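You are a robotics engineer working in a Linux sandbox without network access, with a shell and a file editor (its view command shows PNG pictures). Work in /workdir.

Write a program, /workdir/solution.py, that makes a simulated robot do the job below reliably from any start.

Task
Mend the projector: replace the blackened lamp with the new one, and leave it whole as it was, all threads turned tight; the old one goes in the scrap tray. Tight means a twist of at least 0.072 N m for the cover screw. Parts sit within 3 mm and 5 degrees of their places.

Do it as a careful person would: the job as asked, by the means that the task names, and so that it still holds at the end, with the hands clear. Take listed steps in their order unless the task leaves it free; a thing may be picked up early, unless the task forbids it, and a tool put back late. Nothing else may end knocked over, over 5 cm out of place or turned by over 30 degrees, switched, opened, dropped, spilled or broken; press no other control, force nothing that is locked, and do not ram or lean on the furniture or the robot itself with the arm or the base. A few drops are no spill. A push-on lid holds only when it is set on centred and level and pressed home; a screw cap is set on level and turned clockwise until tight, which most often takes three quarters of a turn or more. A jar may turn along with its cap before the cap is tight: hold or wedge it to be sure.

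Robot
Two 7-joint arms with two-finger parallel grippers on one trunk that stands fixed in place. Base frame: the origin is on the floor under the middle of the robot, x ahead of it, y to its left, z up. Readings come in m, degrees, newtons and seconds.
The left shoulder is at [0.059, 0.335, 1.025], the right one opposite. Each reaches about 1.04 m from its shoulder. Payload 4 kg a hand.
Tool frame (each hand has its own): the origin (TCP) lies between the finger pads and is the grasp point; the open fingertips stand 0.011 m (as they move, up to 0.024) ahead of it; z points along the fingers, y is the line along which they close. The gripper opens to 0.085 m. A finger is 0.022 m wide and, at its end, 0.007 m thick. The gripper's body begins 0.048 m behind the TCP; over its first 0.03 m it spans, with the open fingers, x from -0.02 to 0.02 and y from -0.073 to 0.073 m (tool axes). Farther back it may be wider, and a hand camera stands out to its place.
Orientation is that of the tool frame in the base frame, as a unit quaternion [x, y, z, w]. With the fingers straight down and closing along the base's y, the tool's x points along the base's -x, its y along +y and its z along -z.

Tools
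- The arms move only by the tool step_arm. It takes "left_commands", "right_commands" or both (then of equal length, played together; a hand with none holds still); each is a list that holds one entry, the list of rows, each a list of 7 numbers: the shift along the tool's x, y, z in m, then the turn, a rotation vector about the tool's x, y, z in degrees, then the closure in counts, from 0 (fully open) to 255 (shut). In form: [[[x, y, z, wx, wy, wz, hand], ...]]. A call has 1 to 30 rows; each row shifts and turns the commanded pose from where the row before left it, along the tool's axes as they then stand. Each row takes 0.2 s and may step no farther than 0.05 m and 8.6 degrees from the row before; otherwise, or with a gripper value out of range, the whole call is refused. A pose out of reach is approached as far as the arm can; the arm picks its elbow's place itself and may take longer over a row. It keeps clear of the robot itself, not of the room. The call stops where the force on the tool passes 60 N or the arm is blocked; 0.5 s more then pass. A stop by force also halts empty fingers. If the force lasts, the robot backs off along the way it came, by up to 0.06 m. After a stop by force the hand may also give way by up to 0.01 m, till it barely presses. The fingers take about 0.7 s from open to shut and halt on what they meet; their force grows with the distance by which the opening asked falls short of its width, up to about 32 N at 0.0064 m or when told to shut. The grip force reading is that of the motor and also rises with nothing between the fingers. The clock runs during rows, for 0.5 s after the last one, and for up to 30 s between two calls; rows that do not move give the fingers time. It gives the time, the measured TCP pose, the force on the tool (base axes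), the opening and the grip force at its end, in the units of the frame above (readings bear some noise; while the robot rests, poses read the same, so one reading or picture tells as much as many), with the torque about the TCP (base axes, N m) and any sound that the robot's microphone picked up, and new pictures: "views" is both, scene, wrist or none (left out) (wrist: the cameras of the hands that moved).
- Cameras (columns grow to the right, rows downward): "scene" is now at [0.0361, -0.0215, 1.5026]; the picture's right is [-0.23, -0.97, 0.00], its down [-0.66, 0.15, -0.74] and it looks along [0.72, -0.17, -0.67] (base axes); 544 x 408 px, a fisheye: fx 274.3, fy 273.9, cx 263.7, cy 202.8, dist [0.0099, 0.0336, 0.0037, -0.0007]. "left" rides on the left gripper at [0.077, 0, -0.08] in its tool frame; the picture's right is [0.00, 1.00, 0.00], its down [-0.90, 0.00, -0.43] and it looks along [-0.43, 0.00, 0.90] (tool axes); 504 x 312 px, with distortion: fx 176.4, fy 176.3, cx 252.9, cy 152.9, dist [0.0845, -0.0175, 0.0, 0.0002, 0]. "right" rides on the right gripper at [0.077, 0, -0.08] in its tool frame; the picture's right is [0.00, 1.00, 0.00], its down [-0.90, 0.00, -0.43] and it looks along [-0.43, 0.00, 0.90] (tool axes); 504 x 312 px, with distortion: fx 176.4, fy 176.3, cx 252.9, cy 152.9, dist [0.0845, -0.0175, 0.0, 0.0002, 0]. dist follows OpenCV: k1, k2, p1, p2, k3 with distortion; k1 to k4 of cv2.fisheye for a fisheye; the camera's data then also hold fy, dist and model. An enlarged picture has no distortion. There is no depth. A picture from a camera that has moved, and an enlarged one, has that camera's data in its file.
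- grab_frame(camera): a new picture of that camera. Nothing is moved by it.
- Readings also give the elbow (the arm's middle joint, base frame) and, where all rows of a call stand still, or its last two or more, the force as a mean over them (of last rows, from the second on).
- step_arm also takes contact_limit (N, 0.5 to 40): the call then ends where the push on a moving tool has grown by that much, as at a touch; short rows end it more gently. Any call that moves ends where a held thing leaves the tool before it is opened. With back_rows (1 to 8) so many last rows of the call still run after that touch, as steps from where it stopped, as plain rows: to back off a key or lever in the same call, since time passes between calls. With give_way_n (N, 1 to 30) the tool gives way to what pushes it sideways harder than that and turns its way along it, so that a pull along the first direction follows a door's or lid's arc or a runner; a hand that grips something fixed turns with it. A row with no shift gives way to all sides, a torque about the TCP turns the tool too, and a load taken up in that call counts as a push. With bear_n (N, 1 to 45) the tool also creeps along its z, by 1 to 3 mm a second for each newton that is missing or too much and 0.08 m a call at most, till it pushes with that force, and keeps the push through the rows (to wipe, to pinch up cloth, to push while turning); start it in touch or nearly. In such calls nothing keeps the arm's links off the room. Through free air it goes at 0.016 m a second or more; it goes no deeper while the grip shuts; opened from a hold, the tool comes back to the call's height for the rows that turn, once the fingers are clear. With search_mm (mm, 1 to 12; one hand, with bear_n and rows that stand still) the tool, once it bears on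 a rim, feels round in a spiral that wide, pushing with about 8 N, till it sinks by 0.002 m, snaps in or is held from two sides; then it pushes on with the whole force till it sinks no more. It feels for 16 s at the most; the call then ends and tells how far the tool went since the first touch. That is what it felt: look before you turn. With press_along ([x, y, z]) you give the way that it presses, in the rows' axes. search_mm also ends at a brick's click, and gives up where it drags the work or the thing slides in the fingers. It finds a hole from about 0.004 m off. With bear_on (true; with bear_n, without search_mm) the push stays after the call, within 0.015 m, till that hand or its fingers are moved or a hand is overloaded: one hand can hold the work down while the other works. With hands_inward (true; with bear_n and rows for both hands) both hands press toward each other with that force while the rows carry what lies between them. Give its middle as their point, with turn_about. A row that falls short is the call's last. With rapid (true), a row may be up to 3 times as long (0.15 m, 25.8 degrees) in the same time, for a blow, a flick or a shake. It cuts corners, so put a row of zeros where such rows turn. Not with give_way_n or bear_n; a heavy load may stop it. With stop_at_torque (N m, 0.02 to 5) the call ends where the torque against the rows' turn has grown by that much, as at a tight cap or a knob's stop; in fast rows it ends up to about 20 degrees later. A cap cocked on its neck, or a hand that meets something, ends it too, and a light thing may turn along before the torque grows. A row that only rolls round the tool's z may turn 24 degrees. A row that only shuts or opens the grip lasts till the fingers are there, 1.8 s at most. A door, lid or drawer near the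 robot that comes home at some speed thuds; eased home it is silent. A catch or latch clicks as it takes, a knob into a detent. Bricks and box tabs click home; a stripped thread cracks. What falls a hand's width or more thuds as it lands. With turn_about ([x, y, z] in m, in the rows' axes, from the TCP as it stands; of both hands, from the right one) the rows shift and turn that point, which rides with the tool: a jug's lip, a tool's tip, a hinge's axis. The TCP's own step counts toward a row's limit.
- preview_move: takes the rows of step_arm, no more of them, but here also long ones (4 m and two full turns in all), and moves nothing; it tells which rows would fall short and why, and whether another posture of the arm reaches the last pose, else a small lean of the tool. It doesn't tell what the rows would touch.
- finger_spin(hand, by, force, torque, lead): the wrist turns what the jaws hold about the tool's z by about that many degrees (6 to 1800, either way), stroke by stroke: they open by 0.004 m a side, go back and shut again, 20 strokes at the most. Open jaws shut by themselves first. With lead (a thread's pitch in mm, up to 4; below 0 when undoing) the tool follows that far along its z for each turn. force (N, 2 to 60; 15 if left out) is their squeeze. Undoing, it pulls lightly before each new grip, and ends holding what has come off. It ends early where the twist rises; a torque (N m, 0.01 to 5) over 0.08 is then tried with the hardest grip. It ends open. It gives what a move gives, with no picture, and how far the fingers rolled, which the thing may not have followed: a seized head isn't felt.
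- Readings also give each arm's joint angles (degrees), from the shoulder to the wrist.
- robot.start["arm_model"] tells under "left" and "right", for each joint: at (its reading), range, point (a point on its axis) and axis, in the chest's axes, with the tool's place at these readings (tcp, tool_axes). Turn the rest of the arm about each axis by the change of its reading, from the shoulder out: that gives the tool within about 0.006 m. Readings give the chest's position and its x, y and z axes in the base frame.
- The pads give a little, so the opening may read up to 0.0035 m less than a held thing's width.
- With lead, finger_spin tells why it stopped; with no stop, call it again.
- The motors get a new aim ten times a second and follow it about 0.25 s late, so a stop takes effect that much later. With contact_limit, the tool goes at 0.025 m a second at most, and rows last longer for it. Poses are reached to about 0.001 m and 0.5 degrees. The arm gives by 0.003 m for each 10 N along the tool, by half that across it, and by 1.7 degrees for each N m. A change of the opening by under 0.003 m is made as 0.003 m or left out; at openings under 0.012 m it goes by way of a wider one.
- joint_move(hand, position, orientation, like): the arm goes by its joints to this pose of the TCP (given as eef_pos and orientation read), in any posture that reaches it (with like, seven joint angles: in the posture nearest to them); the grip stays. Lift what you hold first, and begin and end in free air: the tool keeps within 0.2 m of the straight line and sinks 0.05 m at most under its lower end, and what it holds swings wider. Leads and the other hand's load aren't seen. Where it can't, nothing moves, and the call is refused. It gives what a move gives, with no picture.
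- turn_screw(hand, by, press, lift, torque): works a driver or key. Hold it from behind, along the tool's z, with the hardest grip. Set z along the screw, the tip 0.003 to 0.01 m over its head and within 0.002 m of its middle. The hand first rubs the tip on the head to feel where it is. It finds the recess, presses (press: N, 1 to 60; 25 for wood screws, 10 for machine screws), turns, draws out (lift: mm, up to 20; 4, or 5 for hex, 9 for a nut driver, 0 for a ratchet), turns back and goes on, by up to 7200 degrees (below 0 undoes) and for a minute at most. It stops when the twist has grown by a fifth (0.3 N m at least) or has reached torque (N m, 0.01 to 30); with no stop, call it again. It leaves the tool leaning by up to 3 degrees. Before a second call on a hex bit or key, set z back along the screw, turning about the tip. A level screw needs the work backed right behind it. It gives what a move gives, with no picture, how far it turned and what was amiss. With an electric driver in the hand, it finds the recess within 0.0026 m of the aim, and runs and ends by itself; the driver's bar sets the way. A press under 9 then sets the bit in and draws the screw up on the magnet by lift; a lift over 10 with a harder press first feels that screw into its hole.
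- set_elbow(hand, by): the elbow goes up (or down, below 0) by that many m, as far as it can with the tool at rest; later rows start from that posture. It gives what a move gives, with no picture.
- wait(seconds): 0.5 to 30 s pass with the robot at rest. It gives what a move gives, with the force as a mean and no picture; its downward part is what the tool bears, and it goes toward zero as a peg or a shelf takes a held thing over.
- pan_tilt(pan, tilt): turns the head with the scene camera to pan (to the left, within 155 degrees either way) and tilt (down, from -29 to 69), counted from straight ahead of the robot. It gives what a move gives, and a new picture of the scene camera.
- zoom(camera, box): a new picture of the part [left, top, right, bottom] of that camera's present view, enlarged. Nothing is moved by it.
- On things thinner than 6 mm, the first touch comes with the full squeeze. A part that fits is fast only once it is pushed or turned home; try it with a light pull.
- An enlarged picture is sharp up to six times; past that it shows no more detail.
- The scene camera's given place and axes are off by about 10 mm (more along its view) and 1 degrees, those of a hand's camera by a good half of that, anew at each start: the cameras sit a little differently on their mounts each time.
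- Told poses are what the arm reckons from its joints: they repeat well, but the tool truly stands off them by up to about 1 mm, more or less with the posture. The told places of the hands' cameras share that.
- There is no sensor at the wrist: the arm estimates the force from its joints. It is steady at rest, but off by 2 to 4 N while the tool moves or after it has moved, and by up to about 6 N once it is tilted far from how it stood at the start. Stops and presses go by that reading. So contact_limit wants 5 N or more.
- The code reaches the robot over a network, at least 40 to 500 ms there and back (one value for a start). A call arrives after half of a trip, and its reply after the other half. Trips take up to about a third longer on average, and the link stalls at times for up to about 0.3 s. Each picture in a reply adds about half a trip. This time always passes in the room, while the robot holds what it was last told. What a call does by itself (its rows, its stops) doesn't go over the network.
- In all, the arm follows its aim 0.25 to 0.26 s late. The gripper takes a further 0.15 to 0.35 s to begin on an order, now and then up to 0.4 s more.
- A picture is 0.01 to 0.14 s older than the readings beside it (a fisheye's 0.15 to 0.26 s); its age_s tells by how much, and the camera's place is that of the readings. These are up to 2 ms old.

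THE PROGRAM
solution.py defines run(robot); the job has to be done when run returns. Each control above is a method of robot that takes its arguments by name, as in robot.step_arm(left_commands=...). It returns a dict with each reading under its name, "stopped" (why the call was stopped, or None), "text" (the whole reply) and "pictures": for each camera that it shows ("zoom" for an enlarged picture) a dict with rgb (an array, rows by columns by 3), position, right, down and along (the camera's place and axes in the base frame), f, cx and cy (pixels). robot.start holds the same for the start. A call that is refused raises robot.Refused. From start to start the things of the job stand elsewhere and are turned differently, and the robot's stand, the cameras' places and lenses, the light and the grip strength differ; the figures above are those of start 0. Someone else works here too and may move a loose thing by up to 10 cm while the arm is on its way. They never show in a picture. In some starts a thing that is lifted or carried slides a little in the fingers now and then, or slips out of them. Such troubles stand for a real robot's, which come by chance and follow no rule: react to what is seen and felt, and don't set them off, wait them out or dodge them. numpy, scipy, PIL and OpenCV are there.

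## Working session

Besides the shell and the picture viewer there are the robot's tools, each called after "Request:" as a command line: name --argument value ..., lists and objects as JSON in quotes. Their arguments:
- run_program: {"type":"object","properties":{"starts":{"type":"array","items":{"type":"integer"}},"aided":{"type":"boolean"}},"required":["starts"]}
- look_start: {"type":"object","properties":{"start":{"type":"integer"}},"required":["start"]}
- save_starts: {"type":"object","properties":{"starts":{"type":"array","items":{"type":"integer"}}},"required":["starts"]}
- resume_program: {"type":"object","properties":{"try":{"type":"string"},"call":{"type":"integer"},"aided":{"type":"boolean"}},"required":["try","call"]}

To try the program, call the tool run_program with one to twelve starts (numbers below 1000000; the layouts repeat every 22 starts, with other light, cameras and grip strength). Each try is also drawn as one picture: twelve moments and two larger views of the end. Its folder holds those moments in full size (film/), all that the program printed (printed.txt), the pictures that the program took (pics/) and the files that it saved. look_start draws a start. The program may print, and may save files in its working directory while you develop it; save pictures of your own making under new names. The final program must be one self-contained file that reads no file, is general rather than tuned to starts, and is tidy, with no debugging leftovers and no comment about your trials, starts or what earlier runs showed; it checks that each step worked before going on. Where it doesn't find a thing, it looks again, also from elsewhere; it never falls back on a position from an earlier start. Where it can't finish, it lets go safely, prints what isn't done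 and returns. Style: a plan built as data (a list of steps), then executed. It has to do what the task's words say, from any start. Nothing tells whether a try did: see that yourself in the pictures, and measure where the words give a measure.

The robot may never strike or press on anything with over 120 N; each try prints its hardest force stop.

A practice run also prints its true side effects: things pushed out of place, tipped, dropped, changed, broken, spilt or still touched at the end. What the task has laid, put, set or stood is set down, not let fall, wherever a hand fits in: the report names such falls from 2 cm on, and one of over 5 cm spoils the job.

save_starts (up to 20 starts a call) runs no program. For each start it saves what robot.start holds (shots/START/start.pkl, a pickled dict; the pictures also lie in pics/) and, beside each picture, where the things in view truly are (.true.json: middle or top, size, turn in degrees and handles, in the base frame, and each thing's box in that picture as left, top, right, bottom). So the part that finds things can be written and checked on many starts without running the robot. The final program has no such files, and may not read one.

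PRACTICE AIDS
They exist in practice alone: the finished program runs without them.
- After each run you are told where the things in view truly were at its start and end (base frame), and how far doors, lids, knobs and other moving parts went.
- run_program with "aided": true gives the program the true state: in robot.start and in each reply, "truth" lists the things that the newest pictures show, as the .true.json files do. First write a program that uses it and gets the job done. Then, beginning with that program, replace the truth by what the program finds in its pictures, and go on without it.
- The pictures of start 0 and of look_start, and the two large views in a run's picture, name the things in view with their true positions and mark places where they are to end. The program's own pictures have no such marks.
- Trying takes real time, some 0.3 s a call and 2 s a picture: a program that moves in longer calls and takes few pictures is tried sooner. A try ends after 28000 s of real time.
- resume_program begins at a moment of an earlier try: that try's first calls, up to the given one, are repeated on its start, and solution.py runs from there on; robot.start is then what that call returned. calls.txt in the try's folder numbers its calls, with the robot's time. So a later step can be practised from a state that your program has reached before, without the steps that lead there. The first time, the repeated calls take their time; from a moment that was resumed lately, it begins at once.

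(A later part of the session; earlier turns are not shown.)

```bash
cd /workdir; wc -l src/*; cat build.sh; cat src/1*; cat src/2*
```

```text
  111 src/00_head.py
  162 src/10_parts.py
  214 src/20_vision.py
  295 src/30_arm.py
  404 src/40_bench.py
  340 src/50_job.py
   58 src/60_plan.py
 1584 total
#!/bin/bash
# ./build.sh final | ./build.sh dev ['extra python']
cd /workdir; cat src/*.py > solution.py
if [ "$1" = dev ]; then cat dev/hooks.py >> solution.py; echo -e "$2" >> solution.py; fi
python3 -m py_compile solution.py && wc -l solution.py


# ---------------------------------------------------------------------------------------------------- the parts

# A tint is a mix of red, green and blue that is higher on a shape than round it.
DARK, LIGHT = (-.33, -.33, -.33), (.33, .33, .33)
RED, AMBER, BLUE, STEEL = (.8, -1, 0), (.4, 0, -.9), (-1, -.4, 1.2), (1.3, 0, -1)
ANY, HIDES = None, ()  # any edge will do; the shape only hides others


class Shape:
    """A convex body or patch, or a single edge with the tint on its right.  Its points are given in millimetres."""

    def __init__(self, points, tint):
        self.points, self.tint = MM * np.array(points, float), tint
        self.box = np.array(list(product(*zip(self.points.min(axis=0), self.points.max(axis=0)))))
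        self.solid = np.linalg.matrix_rank(self.points - self.points[0], 1e-6) == 3
        if self.solid:
            self.faces = np.unique(ConvexHull(self.points).equations.round(7), axis=0) + [0, 0, 0, 0.1 * MM]

    def hides(self, eye, points):
        if not self.solid:
            return np.zeros(len(points), bool)
        start, end = self.faces @ np.append(eye, 1), points @ self.faces[:, :3].T + self.faces[:, 3]
        crossing = start / (start - end + 1e-15)
        enters = np.where(start > 0, np.where(end < 0, crossing, 1), 0).max(axis=1)
        return enters < np.where((start <= 0) & (end > 0), crossing, 1).min(axis=1)


def in_sight(eye, points, in_the_way):
    """Which of the points can be seen past the (shapes, pose) pairs."""
    seen = np.ones(len(points), bool)
    for shapes, pose in in_the_way:
        back = inverse(pose)
        local_eye, local_points = apply(back, eye), apply(back, points)
        for shape in shapes:
            seen &= ~shape.hides(local_eye, local_points)
    return seen


def lathe(profile, tint, at=(0, 0), squareness=2):
    """A body round the z axis, from (height, radius) pairs."""
    angles = np.linspace(0, 2 * np.pi, 32, endpoint=False)
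    ring = np.stack([np.cos(angles), np.sin(angles)], axis=1)
    ring = ring / np.linalg.norm(ring, squareness, axis=1, keepdims=True)
    return Shape([(*(at + radius * way), height) for height, radius in profile for way in ring], tint)


def block(xs, ys, zs, tint=HIDES):
    return Shape(list(product(xs, ys, zs)), tint)


def finger_edges(*edges):
    return [Shape(ends, DARK) for a, b in edges for ends in ([a, b], np.multiply([b, a], [1, -1, 1]))]


def middle_of(shapes):
    corners = np.vstack([shape.box for shape in shapes])
    return (corners.min(axis=0) + corners.max(axis=0)) / 2


# The open fingers as their own camera sees them, in the tool frame.
FINGER_RIMS = finger_edges(
    [(9.56, -49.3, 9.38), (9.56, -43.7, 9.38)], [(6, -42.5, 11), (-5, -42.5, 11)],
    [(-10.91, -42.5, 3), (-10.91, -42.5, -24)], [(-10.91, -43.5, -26.25), (-10.91, -46, -26.25)],
    [(7, -55.77, -22), (7, -55.77, -11)], [(7, -68.44, -33.77), (7, -62.34, -31.56)])
FINGER_SEAMS = finger_edges(
    [(10.91, -43.95, -23), (10.91, -43.95, 4)], [(10.91, -48.9, -26.36), (10.91, -45.1, -26.36)],
    [(10.91, -49.05, -8), (10.91, -49.05, -24)])

# The projector and all that sits in it share one frame: on the deck, under the middle of the lamp; the lens is to -x.
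DECK_HEIGHT, COVER_SKIRT, COVER_TOP, HEAD_HEIGHT = 0.0672, 0.0047, 0.0763, 0.0035
POSTS = [(36.5, 15), (-36.5, -15)]
GATE = block((-73, -66), (-52, 52), (-5, 73))
PROJECTOR = [
    block((-136, 58), (-58, 58), (-57, -5), BLUE), block((-132, -73), (-30, 30), (-5, 59), BLUE), GATE,
    block((-179, -132), (-19, 19), (15, 53), DARK), lathe([(0, 15.1), (12.9, 15.1)], HIDES),
    *[lathe([(0, 4.5), (72, 4.5)], HIDES, at) for at in POSTS]]
DECK = [
    block((-45.4, 45.4), (-23, 23), [0], STEEL), lathe([(12.9, 15.1)], ANY), lathe([(12.9, 8.4)], DARK),
    *[lathe([(72, 4.5)], ANY, at) for at in POSTS], *[shape for shape in PROJECTOR if shape.tint is HIDES]]
COVER = [
    block((-49.9, 49.9), (-27, 27), (-4.7, 76.3), ANY),
    *[block((x - 1.48, x + 1.48), (-16.9, 16.9), [76.3], DARK) for x in 7.755 * np.arange(-2.5, 3)],
    *[block((-33.6, 33.6), [y], (z - 1.6, z + 1.6), DARK) for y in (-27, 27) for z in 42.2 + 8 * np.arange(-2, 3)]]
SHIELD = [lathe([(0, 19.5), (17.5, 19.5)], DARK), lathe([(17.5, 19.5), (44.6, 19.5)], ANY),
          lathe([(44.6, 19.5), (65.7, 19.5), (66, 18.3)], DARK)]
LAMP_ENDS = [lathe([(0, 6.2), (0.6, 7.75), (16.1, 7.75)], AMBER),
             lathe([(48.9, 12.35), (52.7, 12.35), (55.5, 9.2), (57, 3)], ANY)]
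BULB = [(16.1, 9.7), (19.1, 12.35), (48.9, 12.35)]
QUADRANTS = list(product((-1, 1), (-1, 1)))
TRAY = [Shape([(sx * x, sy * y, z) for x, y in ((70, 45), (65, 50)) for sx, sy in QUADRANTS for z in (0, 25)], RED)]
LEAFLET = [block((-150, 150), (-210, 210), (-5, 0), LIGHT)]

# The screwdriver, from its tip along z, and the four lands between the slots in a screw's head.
DRIVER = [
    lathe([(0, 1), (1.5, 2.2), (3.4, 2.9), (15.4, 2.9)], DARK), lathe([(15.4, 2.8), (42.5, 2.8)], HIDES),
    lathe([(42.5, 7), (43.8, 12.3), (45.5, 13.7), (54, 12.6)], RED, squareness=2.4),
    lathe([(54, 12.6), (63.3, 16.7), (77.9, 17.4), (88.9, 16.3)], DARK, squareness=2.4),
    lathe([(88.9, 16.3), (90, 14.6), (92.9, 8.8), (95.4, 1)], RED, squareness=2.4)]
LAND = [(.65, .65), (2.75, .65), (2.4, 1.5), (2, 2), (1.5, 2.4), (.65, 2.75)]
CROSS = [Shape([(sx * x, sy * y, 0) for x, y in LAND], ANY) for sx, sy in QUADRANTS]

# How a thing can rest: its pose over the table, and the turns about the vertical that make it look different.
Stance = namedtuple("Stance", "pose turns")
# How it is gripped: its width, the fingers' opening beforehand and the least gap that they need, the height on its
# axis where the pads go, the fingertips' least distance from what it rests on and, for when it lies, the directions
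# of the hand's camera from its axis and the hand's leans, best first.
Hold = namedtuple("Hold", "width opening least_gap height floor_gap headings leans")
LYING_LEANS = (45, 40, 50, 35, 30, 25, 20, 10, 0)
BY_BULB = Hold(0.0247, 0.0407, 0.003, 0.036, 0.003, (180, 0), LYING_LEANS)
BY_BASE = Hold(0.0155, 0.0235, -0.008, 0.006, 0.003, (0,), (50, 45))
BY_SLEEVE = Hold(0.039, 0.055, 0.003, 0.056, 0.003, (180, 0), LYING_LEANS)
BY_SIDES = Hold(0.054, 0.07, 0.003, 0.054, 0.003, (), ())
BY_HANDLE = Hold(0.035, 0.051, 0.003, 0.0735, 0.0065, (180,), (25, 20, 30, 15, 10, 5))


def resting(height, turns, pitch=0):
    return Stance(frame(height * Z) @ turn(pitch * Y), turns)


class Part:
    def __init__(self, name, shapes, stances, *holds):
        self.name, self.shapes, self.stances, self.holds = name, shapes, stances, holds
        self.middle = middle_of(shapes)
        self.radius = max(np.linalg.norm(shape.points - self.middle, axis=1).max() for shape in shapes)
        self.pose = None  # while it is not known, or the part is in a hand
        self.origin = None  # where it was last picked up

    @property
    def centre(self):
        return apply(self.pose, self.middle)

    def places(self, spots, stance, yaws):
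        """Its poses when it rests in that stance with its middle over one of the spots."""
        centred = shifted(stance.pose, -apply(stance.pose, self.middle) * [1, 1, 0])
        return [frame(spot) @ turn(yaw * Z) @ centred for spot in spots for yaw in yaws]

    def poses_at(self, spot):
        """The ways in which it can look when it rests on a spot of the table."""
        return [pose for stance in self.stances for pose in self.places([spot], stance, stance.turns)]

    def is_round(self, pose):
        return is_upright(pose) and len(self.stances[0].turns) == 1

    def slack(self, pose):
        """How far a match may shift and turn it while it rests.  Only a large part's size tells its height well."""
        return freedom((10, 10, 4 if self.radius > 0.1 else 1.5), (0, 0, 0 if self.is_round(pose) else 5))

    def boxes(self, pose):
        return [apply(pose, shape.box) for shape in self.shapes if shape.solid]

    def share_in_sight(self, pose, eye, in_the_way):
        return in_sight(eye, np.vstack(self.boxes(pose)), in_the_way).mean()


def yaw_of(pose):
    return bearing(pose[:3, 1]) - 90


def is_upright(pose):
    return pose[2, 2] > 0.95
# ---------------------------------------------------------------------------------------------------- vision

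Match = namedtuple("Match", "pose score")
FAINT_EDGE = 0.012  # a slope of brightness, per pixel, that grain alone can give


class View:
    """An undistorted picture, with the poses of its camera and of the hand or head that took it."""

    def __init__(self, picture, hand, mount):
        self.hand, self.camera = hand, hand @ mount
        self.eye, self.axes = self.camera[:3, 3], self.camera[:3, :3]
        self.f, self.centre = picture["f"], complex(picture["cx"], picture["cy"])
        self.rgb = picture["rgb"].astype(np.float32) / max(picture["rgb"].mean(), 1)
        self.slopes, self.in_the_way = {}, []

    def project(self, points):
        """Pixels as complex numbers: column + 1j * row."""
        local = (np.asarray(points) - self.eye) @ self.axes
        return self.f * (local[..., 0] + 1j * local[..., 1]) / np.maximum(local[..., 2], MM) + self.centre

    def ray(self, pixel):
        offset = (pixel - self.centre) / self.f
        return unit(self.axes @ [offset.real, offset.imag, 1])

    def shows(self, pixels, margin=0):
        rows, columns = self.rgb.shape[:2]
        return ((pixels.real >= margin) & (pixels.real <= columns - 1 - margin)
                & (pixels.imag >= margin) & (pixels.imag <= rows - 1 - margin))

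    def scale(self, point):
        """Pixels per metre at that point."""
        return self.f / max((point - self.eye) @ self.axes[:, 2], MM)

    def slope(self, tint, blur):
        """The way and steepness in which a tint falls off; for tint None, any change, with its angle doubled."""
        if (tint, blur) not in self.slopes:
            image = cv2.GaussianBlur(self.rgb if tint is None else self.rgb @ np.float32(tint), (0, 0), blur)
            fall = -(cv2.Sobel(image, -1, 1, 0) + 1j * cv2.Sobel(image, -1, 0, 1)) / 8
            if tint is None:
                square = (fall ** 2).mean(axis=2)
                fall = square / np.sqrt(np.abs(square) + 1e-12)
            self.slopes[tint, blur] = fall.astype(np.complex64)
        return self.slopes[tint, blur]

    def edges(self, tint, blur):
        """The slope, with all clear edges made equally steep."""
        if (tint, -blur) not in self.slopes:
            fall = self.slope(tint, blur)
            self.slopes[tint, -blur] = fall / np.hypot(np.abs(fall), np.float32(FAINT_EDGE / blur))
        return self.slopes[tint, -blur]


def told_axes(picture):
    return Rotation.from_matrix(np.stack([picture["right"], picture["down"], picture["along"]], axis=1)).as_matrix()


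def best(matches):
    return max(matches, key=lambda match: match.score, default=Match(None, -1))


def ranked(matches):
    return sorted(matches, key=lambda match: -match.score)


def pick_up_pixels(image, pixels):
    return map_coordinates(image, [pixels.imag, pixels.real], order=1)


def outline(view, shapes, pose, spacing):
    """For each tint: points along the visible outline of its shapes, with their pixels and outward normals."""
    tints, points, normals = [], [], []
    for shape in shapes:
        if shape.tint is HIDES:
            continue
        corners = view.project(apply(pose, shape.points))
        hull = cv2.convexHull(np.float32([corners.real, corners.imag]).T.copy(), returnPoints=False)[:, 0]
        loop = np.array([0, 1]) if len(corners) == 2 else np.append(hull, hull[0])
        run = np.append(0, np.cumsum(np.abs(np.diff(corners[loop]))))
        area = abs(np.sum(corners[loop[:-1]].conj() * corners[loop[1:]]).imag) / 2
        if len(corners) > 2 and not shape.solid and area < 1.7 * run[-1]:
            continue  # a patch too thin to be made out
        count = int(np.clip(run[-1] / spacing, 3, 80))
        at = np.interp((np.arange(count) + 0.5) * run[-1] / count, run, np.arange(len(loop)))
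        side = np.minimum(at.astype(int), len(loop) - 2)
        a, b, share = loop[side], loop[side + 1], (at - side)[:, None]
        tints += [shape.tint] * count
        points.append(apply(pose, shape.points[a] * (1 - share) + shape.points[b] * share))
        normals.append(-1j * np.exp(1j * np.angle(corners[b] - corners[a])))
    if not tints:
        return []
    points, normals = np.vstack(points), np.concatenate(normals)
    seen = in_sight(view.eye, points, [*view.in_the_way, (shapes, pose)])
    groups = {tint: seen & [tint == other for other in tints] for tint in dict.fromkeys(tints)}
    return [(tint, points[group], view.project(points[group]), normals[group])
            for tint, group in groups.items() if group.any()]


def agreement(slope, normals, tint):
    return (slope * np.conj(normals if tint else normals ** 2)).real


def score(view, shapes, pose):
    """How well the picture's edges run along the outline: 0 by chance, 1 at best."""
    votes = [agreement(pick_up_pixels(view.edges(tint, 1.2), pixels), normals, tint)[view.shows(pixels, 2)]
             for tint, _, pixels, normals in outline(view, shapes, pose, 3)]
    votes = np.concatenate(votes + [[]])
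    return float(votes.sum() / max(len(votes), 25))


def slide(view, shapes, pose, reach, blur, normal=Z):
    """The best match that is found by shifting the pose up to reach, in a plane with that normal."""
    middle = apply(pose, middle_of(shapes))
    span = int(reach * view.scale(middle)) + 2
    rows, columns = view.rgb.shape[:2]
    votes, count = np.zeros((2 * span + 1, 2 * span + 1), np.float32), 0
    for tint, _, pixels, normals in outline(view, shapes, pose, 2.5 * blur):
        edges = view.edges(tint, blur)
        count += len(pixels)
        for pixel, weight in zip(np.round(pixels), np.conj(normals if tint else normals ** 2).astype(np.complex64)):
            top, left = int(pixel.imag) - span, int(pixel.real) - span
            r0, r1 = max(top, 0), min(top + 2 * span + 1, rows)
            c0, c1 = max(left, 0), min(left + 2 * span + 1, columns)
            if r0 < r1 and c0 < c1:
                votes[r0 - top:r1 - top, c0 - left:c1 - left] += (edges[r0:r1, c0:c1] * weight).real
    row, column = np.unravel_index(votes.argmax(), votes.shape)
    ray = view.ray(view.project(middle) + complex(column - span, row - span))
    moved = view.eye + ray * ((middle - view.eye) @ normal) / (ray @ normal)
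    return Match(shifted(pose, moved - middle), float(votes.max()) / max(count, 15))


def fit(views, shapes, pose, slack, reaches=(6, 4, 3, 2, 1.5), pivot=None):
    """Draw the outline onto the nearest edges, looking for them less far in each round."""
    moved = np.zeros(6)
    for reach in reaches:
        about = apply(pose, middle_of(shapes)) if pivot is None else pivot
        steps = np.arange(-reach - 0.5, reach + 0.6, 0.5)
        levers, gaps = [np.zeros((0, 6))], [np.zeros(0)]
        for view in views:
            for tint, points, pixels, normals in outline(view, shapes, pose, 4):
                line = pixels[:, None] + steps * normals[:, None]
                steep = agreement(pick_up_pixels(view.slope(tint, 1.2), line), normals[:, None], tint)
                peak = steep[:, 1:-1].argmax(axis=1) + 1
                before, best, after = (steep[np.arange(len(peak)), peak + k] for k in (-1, 0, 1))
                gap = steps[peak] + 0.25 * (before - after) / np.minimum(before - 2 * best + after, -1e-9)
                good = (best > FAINT_EDGE) & (best >= np.maximum(before, after)) & view.shows(pixels, reach + 2)
                offset = (pixels - view.centre) / view.f
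                push = np.stack([normals.real, normals.imag, -(offset * np.conj(normals)).real], axis=1) @ view.axes.T
                push *= (view.f / np.maximum((points - view.eye) @ view.axes[:, 2], MM))[:, None]
                levers.append(np.hstack([push, np.cross(points - about, push)])[good] @ slack)
                gaps.append(gap[good])
        levers, gaps, step = np.vstack(levers), np.concatenate(gaps), np.zeros(6)
        for _ in range(5):
            weights = 1 / (1 + (3 * (gaps - levers @ step) / reach) ** 2)
            step = np.linalg.solve((levers.T * weights) @ levers + np.eye(6), (levers.T * weights) @ gaps - moved)
        moved += step
        shift, spin = np.split(slack @ step, 2)
        pose = shifted(turned_about(pose, about, np.degrees(spin)), shift)
    return Match(pose, float(np.mean([score(view, shapes, pose) for view in views])))


def locate(view, shapes, guesses, reach, slack):
    """The best match within reach of one of the guesses, the likeliest first; slack gives a pose's freedom."""
    blur = float(np.clip(round(1.5 * MM * view.scale(guesses[0][:3, 3])), 1, 3))
    rough = ranked(slide(view, shapes, guess, reach, blur) for guess in guesses)
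    return best(fit([view], shapes, pose, slack(pose)) for pose in [guesses[0]] + [match.pose for match in rough[:3]])


def spots_round(centre, radius, spacing):
    ticks = spacing * np.arange(-int(radius / spacing), int(radius / spacing) + 1)
    return centre + np.dstack([*np.meshgrid(ticks, ticks), np.zeros((len(ticks),) * 2)])


def sightings(views, part, shapes, centre, radius):
    """Rough matches for a part that rests within radius of a spot, best first.  The last view is the widest."""
    spacing, found = max(0.5 * part.radius, 0.07), []
    for spot in spots_round(centre, radius + spacing / 2, spacing).reshape(-1, 3):
        poses = part.poses_at(spot)
        middle = apply(poses[0], part.middle)
        margins = [(part.radius + spacing / 2) * view.scale(middle) for view in views[:-1]] + [0]
        view = next((v for v, margin in zip(views, margins) if v.shows(v.project(middle), margin)), None)
        if not view or distance(spot, centre) > radius + spacing / 2:
            continue
        if part.share_in_sight(poses[0], view.eye, view.in_the_way) > 0.3:
            blur = float(np.clip(round(0.06 * part.radius * view.scale(middle)), 1, 3))
            hidden, view.in_the_way = view.in_the_way, []
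            matches = ranked(slide(view, shapes, pose, 0.6 * spacing, blur) for pose in poses)
            found += [(match, view) for match in matches[:2]]
            view.in_the_way = hidden
    found.sort(key=lambda pair: -pair[0].score)
    fitted = [fit([view], shapes, match.pose, part.slack(match.pose), (8, 6, 4, 3, 2)) for match, view in found[:16]]
    distinct = []
    for match in ranked(fitted):
        if all(distance(match.pose[:3, 3], other.pose[:3, 3]) > 0.03 for other in distinct):
            distinct.append(match)
    return distinct


def bare_room(view, spots, sample):
    """For a grid of spots: how many cells it is to the rim of the plain surface that most of the sample lies on."""
    pixels, image = view.project(spots), np.log(0.02 + cv2.GaussianBlur(view.rgb, (0, 0), 1))
    colours = np.dstack([pick_up_pixels(image[..., channel], pixels) for channel in range(3)])
    edges = pick_up_pixels(np.abs(view.slope(None, 1)), pixels)

    def alike(some, colour, tolerance=0.12):
        return (np.ptp(some - colour, axis=-1) < tolerance) & (abs(some[..., 1] - colour[1]) < 0.35)

    sample = sample & alike(colours, max(colours[sample][::10], key=lambda one: alike(colours[sample], one).sum()))
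    usual = np.median(colours[sample], axis=0)
    grain = np.percentile(np.ptp(colours[sample] - usual, axis=-1), 30)
    bare = view.shows(pixels, 3) & alike(colours, usual, 0.015 + 4.3 * grain)
    bare &= edges < 0.02 + 3 * np.median(edges[sample])
    patches = cv2.connectedComponents(cv2.erode(np.uint8(bare), np.ones((3, 3))), connectivity=4)[1]
    return 1 + cv2.distanceTransform(np.uint8((patches > 0) & np.isin(patches, patches[sample])), cv2.DIST_L2, 5)
```

```bash
cd /workdir; cat src/00*; cat src/30*
```

```text
"""Replace the projector's blackened lamp with the new one.

The head camera finds the parts and the hand cameras measure them, both by matching known outlines.  The stubby
screwdriver breaks the cover screws loose and gives them their last, tight turn; the fingers spin them out and in.
While they are loose, the screws ride in the holes of the cover.

Lengths are in metres and angles in degrees.  A pose is a 4 x 4 matrix, in the base frame unless said otherwise.
"""
from collections import namedtuple
from functools import lru_cache
from itertools import product

import cv2
import numpy as np
from scipy.linalg import block_diag
from scipy.ndimage import map_coordinates
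from scipy.spatial import ConvexHull
from scipy.spatial.transform import Rotation


class Trouble(Exception):
    """A step did not work."""


# ---------------------------------------------------------------------------------------------------- geometry

X, Y, Z = np.eye(3)
MM = 0.001


def frame(position=(0, 0, 0), axes=np.eye(3)):
    pose = np.eye(4)
    pose[:3, :3], pose[:3, 3] = axes, position
    return pose


def turn(vector):
    """The pose that turns by a rotation vector."""
    return frame(axes=Rotation.from_rotvec(vector, degrees=True).as_matrix())


def turn_of(pose):
    return Rotation.from_matrix(pose[:3, :3]).as_rotvec(degrees=True)


def turned_about(pose, point, vector):
    return frame(point) @ turn(vector) @ frame(-np.asarray(point)) @ pose


def shifted(pose, by):
    return frame(by) @ pose


def inverse(pose):
    return np.linalg.inv(pose)


def apply(pose, points):
    return np.asarray(points) @ pose[:3, :3].T + pose[:3, 3]


def unit(vector):
    return vector / (np.linalg.norm(vector, axis=-1, keepdims=True) + 1e-12)


def distance(a, b):
    return float(np.linalg.norm(np.subtract(a, b)))


def level_distance(a, b):
    return np.linalg.norm(np.subtract(a, b)[..., :2], axis=-1)


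def angle_between(a, b):
    return np.degrees(np.arccos(np.clip(np.sum(unit(a) * unit(b), axis=-1), -1, 1)))


def swing_between(a, b):
    """The least rotation vector that takes direction a to direction b."""
    return unit(np.cross(a, b)) * angle_between(a, b)


def bearing(vector):
    return np.degrees(np.arctan2(vector[1], vector[0]))


def wrapped(angle, period=360):
    return (angle + period / 2) % period - period / 2


def pointing(heading, tilt=0, roll=0):
    """A hand that points down, leans by tilt towards heading and is rolled; unrolled, its camera trails."""
    return frame(axes=Rotation.from_euler("ZYZ", [heading, 180 - tilt, roll], degrees=True).as_matrix())


def gap_between(a, b):
    """How far apart two boxes are at least; each is given by its eight corners."""
    sides_a, sides_b = unit(a[[1, 2, 4]] - a[0]), unit(b[[1, 2, 4]] - b[0])
    axes = np.vstack([sides_a, sides_b, unit(np.cross(sides_a[:, None], sides_b).reshape(9, 3))])
    a, b = a @ axes.T, b @ axes.T
    return np.maximum(a.min(axis=0) - b.max(axis=0), b.min(axis=0) - a.max(axis=0)).max()


def freedom(shifts, turns, axes=np.eye(3)):
    """How far a pose may be off: in millimetres along each axis, and in degrees about it."""
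    return block_diag(axes * shifts * MM, axes * np.radians(turns))


def is_near(pose, other, within, degrees):
    error = inverse(pose) @ other
    return np.linalg.norm(error[:3, 3]) < within and np.linalg.norm(turn_of(error)) < degrees


# --------------------------------------------------------------------------------------------------- the robot

UPPER_ARM, FOREARM, WRIST_TO_TCP, LONGEST_REACH = 0.4207, 0.3144, 0.3095, 0.727
EASY_JOINTS = [-25, 20, -15, 80, 5, 80, 150]
CAMERA_MOUNT = frame((0.077, 0, -0.08)) @ turn(-25.5 * Y) @ turn(90 * Z)
FULL_OPENING, OPENING_PER_COUNT = 0.0853, 0.0003345
PAD_DEPTH = 0.012  # from the fingertips back to the middle of the pads
HAND = [block((-20, 20), (-73, 73), (-110, -48)), block((-48, 48), (-48, 48), (-310, -78)),
        block((48, 96), (-16, 16), (-110, -72)), block((48, 72), (-50, 50), (-200, -145))]

Posture = namedtuple("Posture", "reach lean bend twist")


def fingertips_ahead(opening):
    """How far the fingertips stand ahead of the TCP: they swing forward as they close."""
    return np.sqrt(0.05715 ** 2 - (opening / 2 - 0.0062) ** 2) - 0.0331


@lru_cache
def fingers(opening):
    inner, tip = opening / 2 / MM, fingertips_ahead(opening) / MM
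    return [shape for side in (-1, 1) for shape in (
        block((-11, 11), (side * inner, side * (inner + 8)), (tip - 21, tip)),
        block((-11, 11), (side * inner, side * (inner + 14)), (tip - 39, tip - 21)),
        block((-15, 15), (side * inner, side * (inner + 28)), (-48, tip - 39)))]


def roll_between(start, goal):
    swung = turn(swing_between(start[:3, 2], goal[:3, 2])) @ start
    return turn_of(inverse(swung) @ goal)[2]


def line(start, goal, step, full_turns=0):
    """Poses along the straight way to the goal; the hand rolls the shortest way, and so many full turns more."""
    swing, roll = swing_between(start[:3, 2], goal[:3, 2]), roll_between(start, goal) + 360 * full_turns
    way = goal[:3, 3] - start[:3, 3]
    count = 1 + int(max(np.linalg.norm(way) / step, np.hypot(np.linalg.norm(swing), roll) / 8))
    return [shifted(turned_about(start, start[:3, 3], share * swing), share * way) @ turn(share * roll * Z)
            for share in np.arange(1, count + 1) / count]


def arc(start, point, angle, step):
    """Poses along a turn about the vertical through a point."""
    count = 1 + int(abs(angle) / step)
    return [turned_about(start, point, angle * share * Z) for share in np.arange(1, count + 1) / count]


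class Head:
    """The camera that overlooks the table."""

    def __init__(self, robot):
        self.robot, self.lens, self.mount = robot, robot.start["pictures"]["scene"], np.eye(4)

    def face(self, point):
        way = point - self.lens["position"]
        reply = self.robot.pan_tilt(pan=float(bearing(way)), tilt=float(min(angle_between(way, Z) - 90, 69)))
        self.lens = reply["pictures"]["scene"]

    def look(self, point, radius):
        """An enlarged picture of what lies within radius of the point."""
        way = (point - self.lens["position"]) @ told_axes(self.lens)
        pixel = [self.lens["cx"], self.lens["cy"]] + self.lens["f"] * np.radians(angle_between(way, Z)) * unit(way[:2])
        half = np.clip(self.lens["f"] * np.arctan(radius / np.linalg.norm(way)), 45, 200)
        pixel = np.clip(pixel, half, np.array(self.lens["rgb"].shape[1::-1]) - half)
        box = [round(edge) for edge in (*(pixel - half), *(pixel + half))]
        picture = self.robot.zoom(camera="scene", box=box)["pictures"]["zoom"]
        return View(picture, frame(picture["position"], told_axes(picture)), self.mount)

    def overview(self, centre):
        self.face(centre)
        across = unit(np.cross(Z, centre - self.lens["position"]))
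        return [self.look(centre + shift * across, 0.35) for shift in (0, 0.33, -0.33)] + [self.look(centre, 0.9)]

    def calibrate(self, shapes, pose):
        """Find how the camera really sits, from where it sees a thing whose pose is known."""
        middle, slack = apply(pose, middle_of(shapes)), freedom((10, 10, 10), (1, 1, 1))
        self.face(middle)
        view = self.look(middle, 0.2)
        match = slide(view, shapes, pose, 0.06, 2, view.axes[:, 2])
        match = fit([view], shapes, match.pose, slack, (12, 8, 6, 4, 3, 2), view.eye)
        if match.score > 0.5:
            self.mount = inverse(view.hand) @ pose @ inverse(match.pose) @ view.camera


class Arm:
    def __init__(self, robot, name, side):
        self.robot, self.name, self.side = robot, name, side
        self.shoulder = np.array([0.059, 0.335 * side, 1.025])
        self.lens, self.mount = robot.start["pictures"][name], CAMERA_MOUNT
        self.closure = 0
        self.held = self.hold = self.grip = None  # the part in the fingers, its hold, and its pose in the tool frame
        self.stuck = False
        self.read(robot.start)

    def read(self, reply):
        axes = Rotation.from_quat(reply[self.name + "_orientation"]).as_matrix()
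        self.pose = frame(reply[self.name + "_eef_pos"], axes)
        self.opening = reply[self.name + "_gripper_width"]
        self.lift = reply[self.name + "_contact_force"][2]
        self.joints = reply[self.name + "_joint angles"]
        self.twist = -self.side * self.joints[6]

    # What it can reach.

    def bearing_to(self, point):
        return bearing(point - self.shoulder)

    def posture(self, pose):
        """With the elbow up: the wrist's distance from the shoulder, the upper arm's lean and the wrist's angles."""
        span = pose[:3, 3] - WRIST_TO_TCP * pose[:3, 2] - self.shoulder
        reach = np.linalg.norm(span)
        along = (FOREARM ** 2 - UPPER_ARM ** 2 + reach ** 2) / (2 * reach)
        up = unit(Z - span * span[2] / reach ** 2)
        forearm = along * span / reach - np.sqrt(max(FOREARM ** 2 - along ** 2, 0)) * up
        hinge = np.cross(forearm, pose[:3, 2]) @ pose[:3, :3]
        return Posture(reach, angle_between(span, Z) - angle_between(span, span - forearm),
                       angle_between(forearm, pose[:3, 2]), np.degrees(np.arctan2(hinge[0], -hinge[1])))

    def strain(self, pose):
        """How near the pose is to the arm's limits: 0 is at ease, and infinity is beyond them."""
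        reach, lean, bend, twist = self.posture(pose)
        shares = [(reach - 0.67) / (LONGEST_REACH - 0.67), (0.4 - reach) / 0.1, (22 - lean) / 14, (bend - 100) / 12,
                  (40 - bend) / 25, (abs(twist) - 110) / 50]
        return np.inf if max(shares) > 1 else float(np.sum(np.maximum(shares, 0) ** 2))

    def is_tangled(self):
        """Whether the arm got stuck, or its shoulder or wrist has bent over to the other side."""
        return self.stuck or min(self.joints[1], self.joints[5]) < 0

    def untangle(self, goal):
        """Rise to the goal's height, and swing there by the joints, into an easy posture."""
        raised = self.drawn_in(shifted(self.pose, max(goal[2, 3] - self.pose[2, 3], 0) * Z))
        self.play(self.rows(line(self.pose, raised, 0.02)))
        self.stuck = False
        self.read(self.robot.joint_move(hand=self.name, position=goal[:3, 3].tolist(), like=EASY_JOINTS,
                                        orientation=Rotation.from_matrix(goal[:3, :3]).as_quat().tolist()))

    def raise_elbow(self):
        """Over many moves the elbow wanders off to the side, and the joints come near their ends."""
        if abs(self.joints[2]) > 40:
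            self.read(self.robot.set_elbow(hand=self.name, by=0.3))

    def drawn_in(self, pose):
        """The pose, brought towards the shoulder as far as is needed to reach it."""
        inward = unit((self.shoulder - pose[:3, 3]) * [1, 1, 0])
        for _ in range(100):
            if self.posture(pose).reach < LONGEST_REACH:
                break
            pose = shifted(pose, 3 * MM * inward)
        return pose

    def can_follow(self, poses):
        reply = self.robot.preview_move(**{self.name + "_commands": [self.rows(poses)]})
        return "short" not in reply["text"]

    # Moving.

    def rows(self, poses):
        rows, last = [], self.pose
        for pose in poses:
            change = inverse(last) @ pose
            shift, spin = change[:3, 3].round(4), turn_of(change).round(1)
            rows.append([*shift.tolist(), *spin.tolist(), self.closure])
            last = last @ frame(shift) @ turn(spin)
        return rows

    def still(self):
        return [[0] * 6 + [self.closure]]

    def play(self, rows, **options):
        """Run the rows, and tell whether the arm was stopped on the way."""
        for first in range(0, len(rows), 30):
            reply = self.robot.step_arm(**{self.name + "_commands": [rows[first:first + 30]]}, **options)
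            self.read(reply)
            if self.held and self.opening < self.hold.width - 0.008:
                lost, self.held = self.held, None
                raise Trouble(f"the {lost.name} slipped out of the fingers")
            if reply["stopped"]:
                return True
        return False

    def is_at(self, goal, within, degrees):
        return is_near(self.pose, goal, within, degrees)

    def move(self, goal, full_turns=0):
        self.play(self.rows(line(self.pose, goal, 0.035, full_turns)) + self.still())
        if not self.is_at(goal, 0.006, 2):
            self.play(self.rows(line(self.pose, goal, 0.02)) + self.still())
        if not self.is_at(goal, 0.02, 6):
            self.stuck = True
            raise Trouble(f"the {self.name} arm did not get where it should")

    def settle(self, goal):
        """Take out what is left of the error at the end of a move."""
        for _ in range(4):
            if self.is_at(goal, 0.4 * MM, 0.3):
                return
            self.play(self.rows(line(self.pose, goal, 0.01)) + self.still(), contact_limit=12)

    def roll_to(self, pose, way):
        """Roll the hand that way about its own axis, till it is turned like the pose."""
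        angle = way * ((way * roll_between(self.pose, pose) + 10) % 360 - 10)
        count = 1 + int(abs(angle) / 23)
        self.play([[0, 0, 0, 0, 0, round(angle / count, 2), self.closure]] * count)

    def feel_to(self, goal, step=0.005, limit=10):
        """Go slowly towards the goal, and tell whether something was touched."""
        return self.play(self.rows(line(self.pose, goal, step)), contact_limit=limit)

    def touch_down(self, depth, limit=6):
        return self.feel_to(shifted(self.pose, -depth * Z), MM, limit)

    def pressing(self, force):
        """The options for a call that presses down with so much more than the force that is read now."""
        return {"bear_n": float(max(self.lift + force, 1)), "press_along": (-Z @ self.pose[:3, :3]).tolist()}

    def travel(self, goal, height):
        """Go up to the height, across and down, turning the wrist the way round that its stops allow."""
        def above(pose):
            return self.drawn_in(shifted(pose, max(height - pose[2, 3], 0) * Z))

        def full_turns():
            return round((self.twist - self.posture(above(goal)).twist - roll_between(self.pose, goal)) / 360)

        if full_turns() or not self.is_at(goal, 0.03, 20):
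            if self.pose[2, 3] < height - 0.01:
                self.move(above(self.pose))
            self.move(above(goal), full_turns())
        if not self.is_at(goal, 0.003, 1):
            self.move(goal)

    def open_to(self, opening):
        closure = int(np.clip((FULL_OPENING - opening) / OPENING_PER_COUNT, 0, 255))
        if closure != self.closure:
            self.closure = closure
            self.play(self.still())

    # Seeing.

    def picture(self, left=0, top=0, width=504):
        box = [round(left), round(top), round(left + width), min(round(top + width * 312 / 504), 312)]
        picture = self.robot.zoom(camera=self.name, box=box)["pictures"]["zoom"]
        view = View(picture, frame(self.pose[:3, 3], told_axes(picture) @ CAMERA_MOUNT[:3, :3].T), self.mount)
        view.in_the_way = [(fingers(round(self.opening, 3)), view.hand)]
        return view

    def overview(self):
        return [self.picture(left, top, 300) for top, left in product((0, 126), (0, 204))] + [self.picture()]

    def look(self, point, radius):
        """An enlarged picture of what lies within radius of the point."""
        x, y, depth = apply(inverse(self.pose @ self.mount), point)
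        depth = max(depth, 0.02)
        offset, (k1, k2) = complex(x, y) / depth, self.lens["dist"][:2]
        square = min(abs(offset), 1.5) ** 2
        offset *= 1 + k1 * square + k2 * square ** 2
        pixel = complex(self.lens["cx"], self.lens["cy"]) + self.lens["f"] * offset
        height = np.clip(2.2 * self.lens["f"] * radius / depth, 52, 312)
        width = height * 504 / 312
        return self.picture(np.clip(pixel.real - width / 2, 0, 504 - width),
                            np.clip(pixel.imag - height / 2, 0, 312 - height), width)

    def calibrate(self):
        """Find how the camera really sits on the hand, from where it sees the open fingers.  Tells if that worked."""
        self.open_to(FULL_OPENING)
        whole, *close = self.picture(), self.picture(20, 150, 252), self.picture(232, 150, 252)
        for view in [whole, *close]:
            view.in_the_way = []
        hand, along, slack = whole.hand, whole.axes[:, 2], freedom((4, 4, 4), (0.5, 0.5, 0.5))
        match = best(slide(whole, FINGER_RIMS, shifted(hand, depth * along), 0.014, 2, along)
                     for depth in np.linspace(-0.016, 0.016, 9))
        match = fit([whole], FINGER_RIMS, match.pose, slack, (8, 5, 3), whole.eye)
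        match = fit(close, FINGER_RIMS + FINGER_SEAMS, match.pose, slack, pivot=whole.eye)
        if match.score > 0.7:
            self.mount = inverse(match.pose) @ whole.camera
        return match.score > 0.7

    def check_grip(self):
        """Measure how the part sits in the fingers: it may have slid down, or swung unless it hangs straight."""
        part = self.held
        view = self.look(apply(self.pose @ self.grip, part.middle), part.radius + 0.01)
        pose, hinge = view.hand @ self.grip, view.hand[:3, 1]
        pads = apply(view.hand, (fingertips_ahead(self.opening) - PAD_DEPTH) * Z)
        may_swing = not part.is_round(part.origin)
        slack = freedom((2, 1, 2), (0.3, 3 * may_swing, 2), view.hand[:3, :3])
        guesses = [shifted(turned_about(pose, pads, swing * hinge), MM * (across * np.cross(hinge, Z) - drop * Z))
                   for swing in (range(-32, 33, 4) if may_swing else [0])
                   for across, drop in product((-3, 0, 3), range(-12, 28, 3))]
        rough = sorted(guesses, key=lambda guess: -score(view, part.shapes, guess))
        matches = [fit([view], part.shapes, guess, slack, (10, 6, 4, 3, 2, 1.5)) for guess in [pose] + rough[:4]]
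        match = max(matches, key=lambda m: m.score - 8 * distance(apply(m.pose @ inverse(pose), pads), pads))
        if match.score > 0.5:
            self.grip = inverse(view.hand) @ match.pose
```

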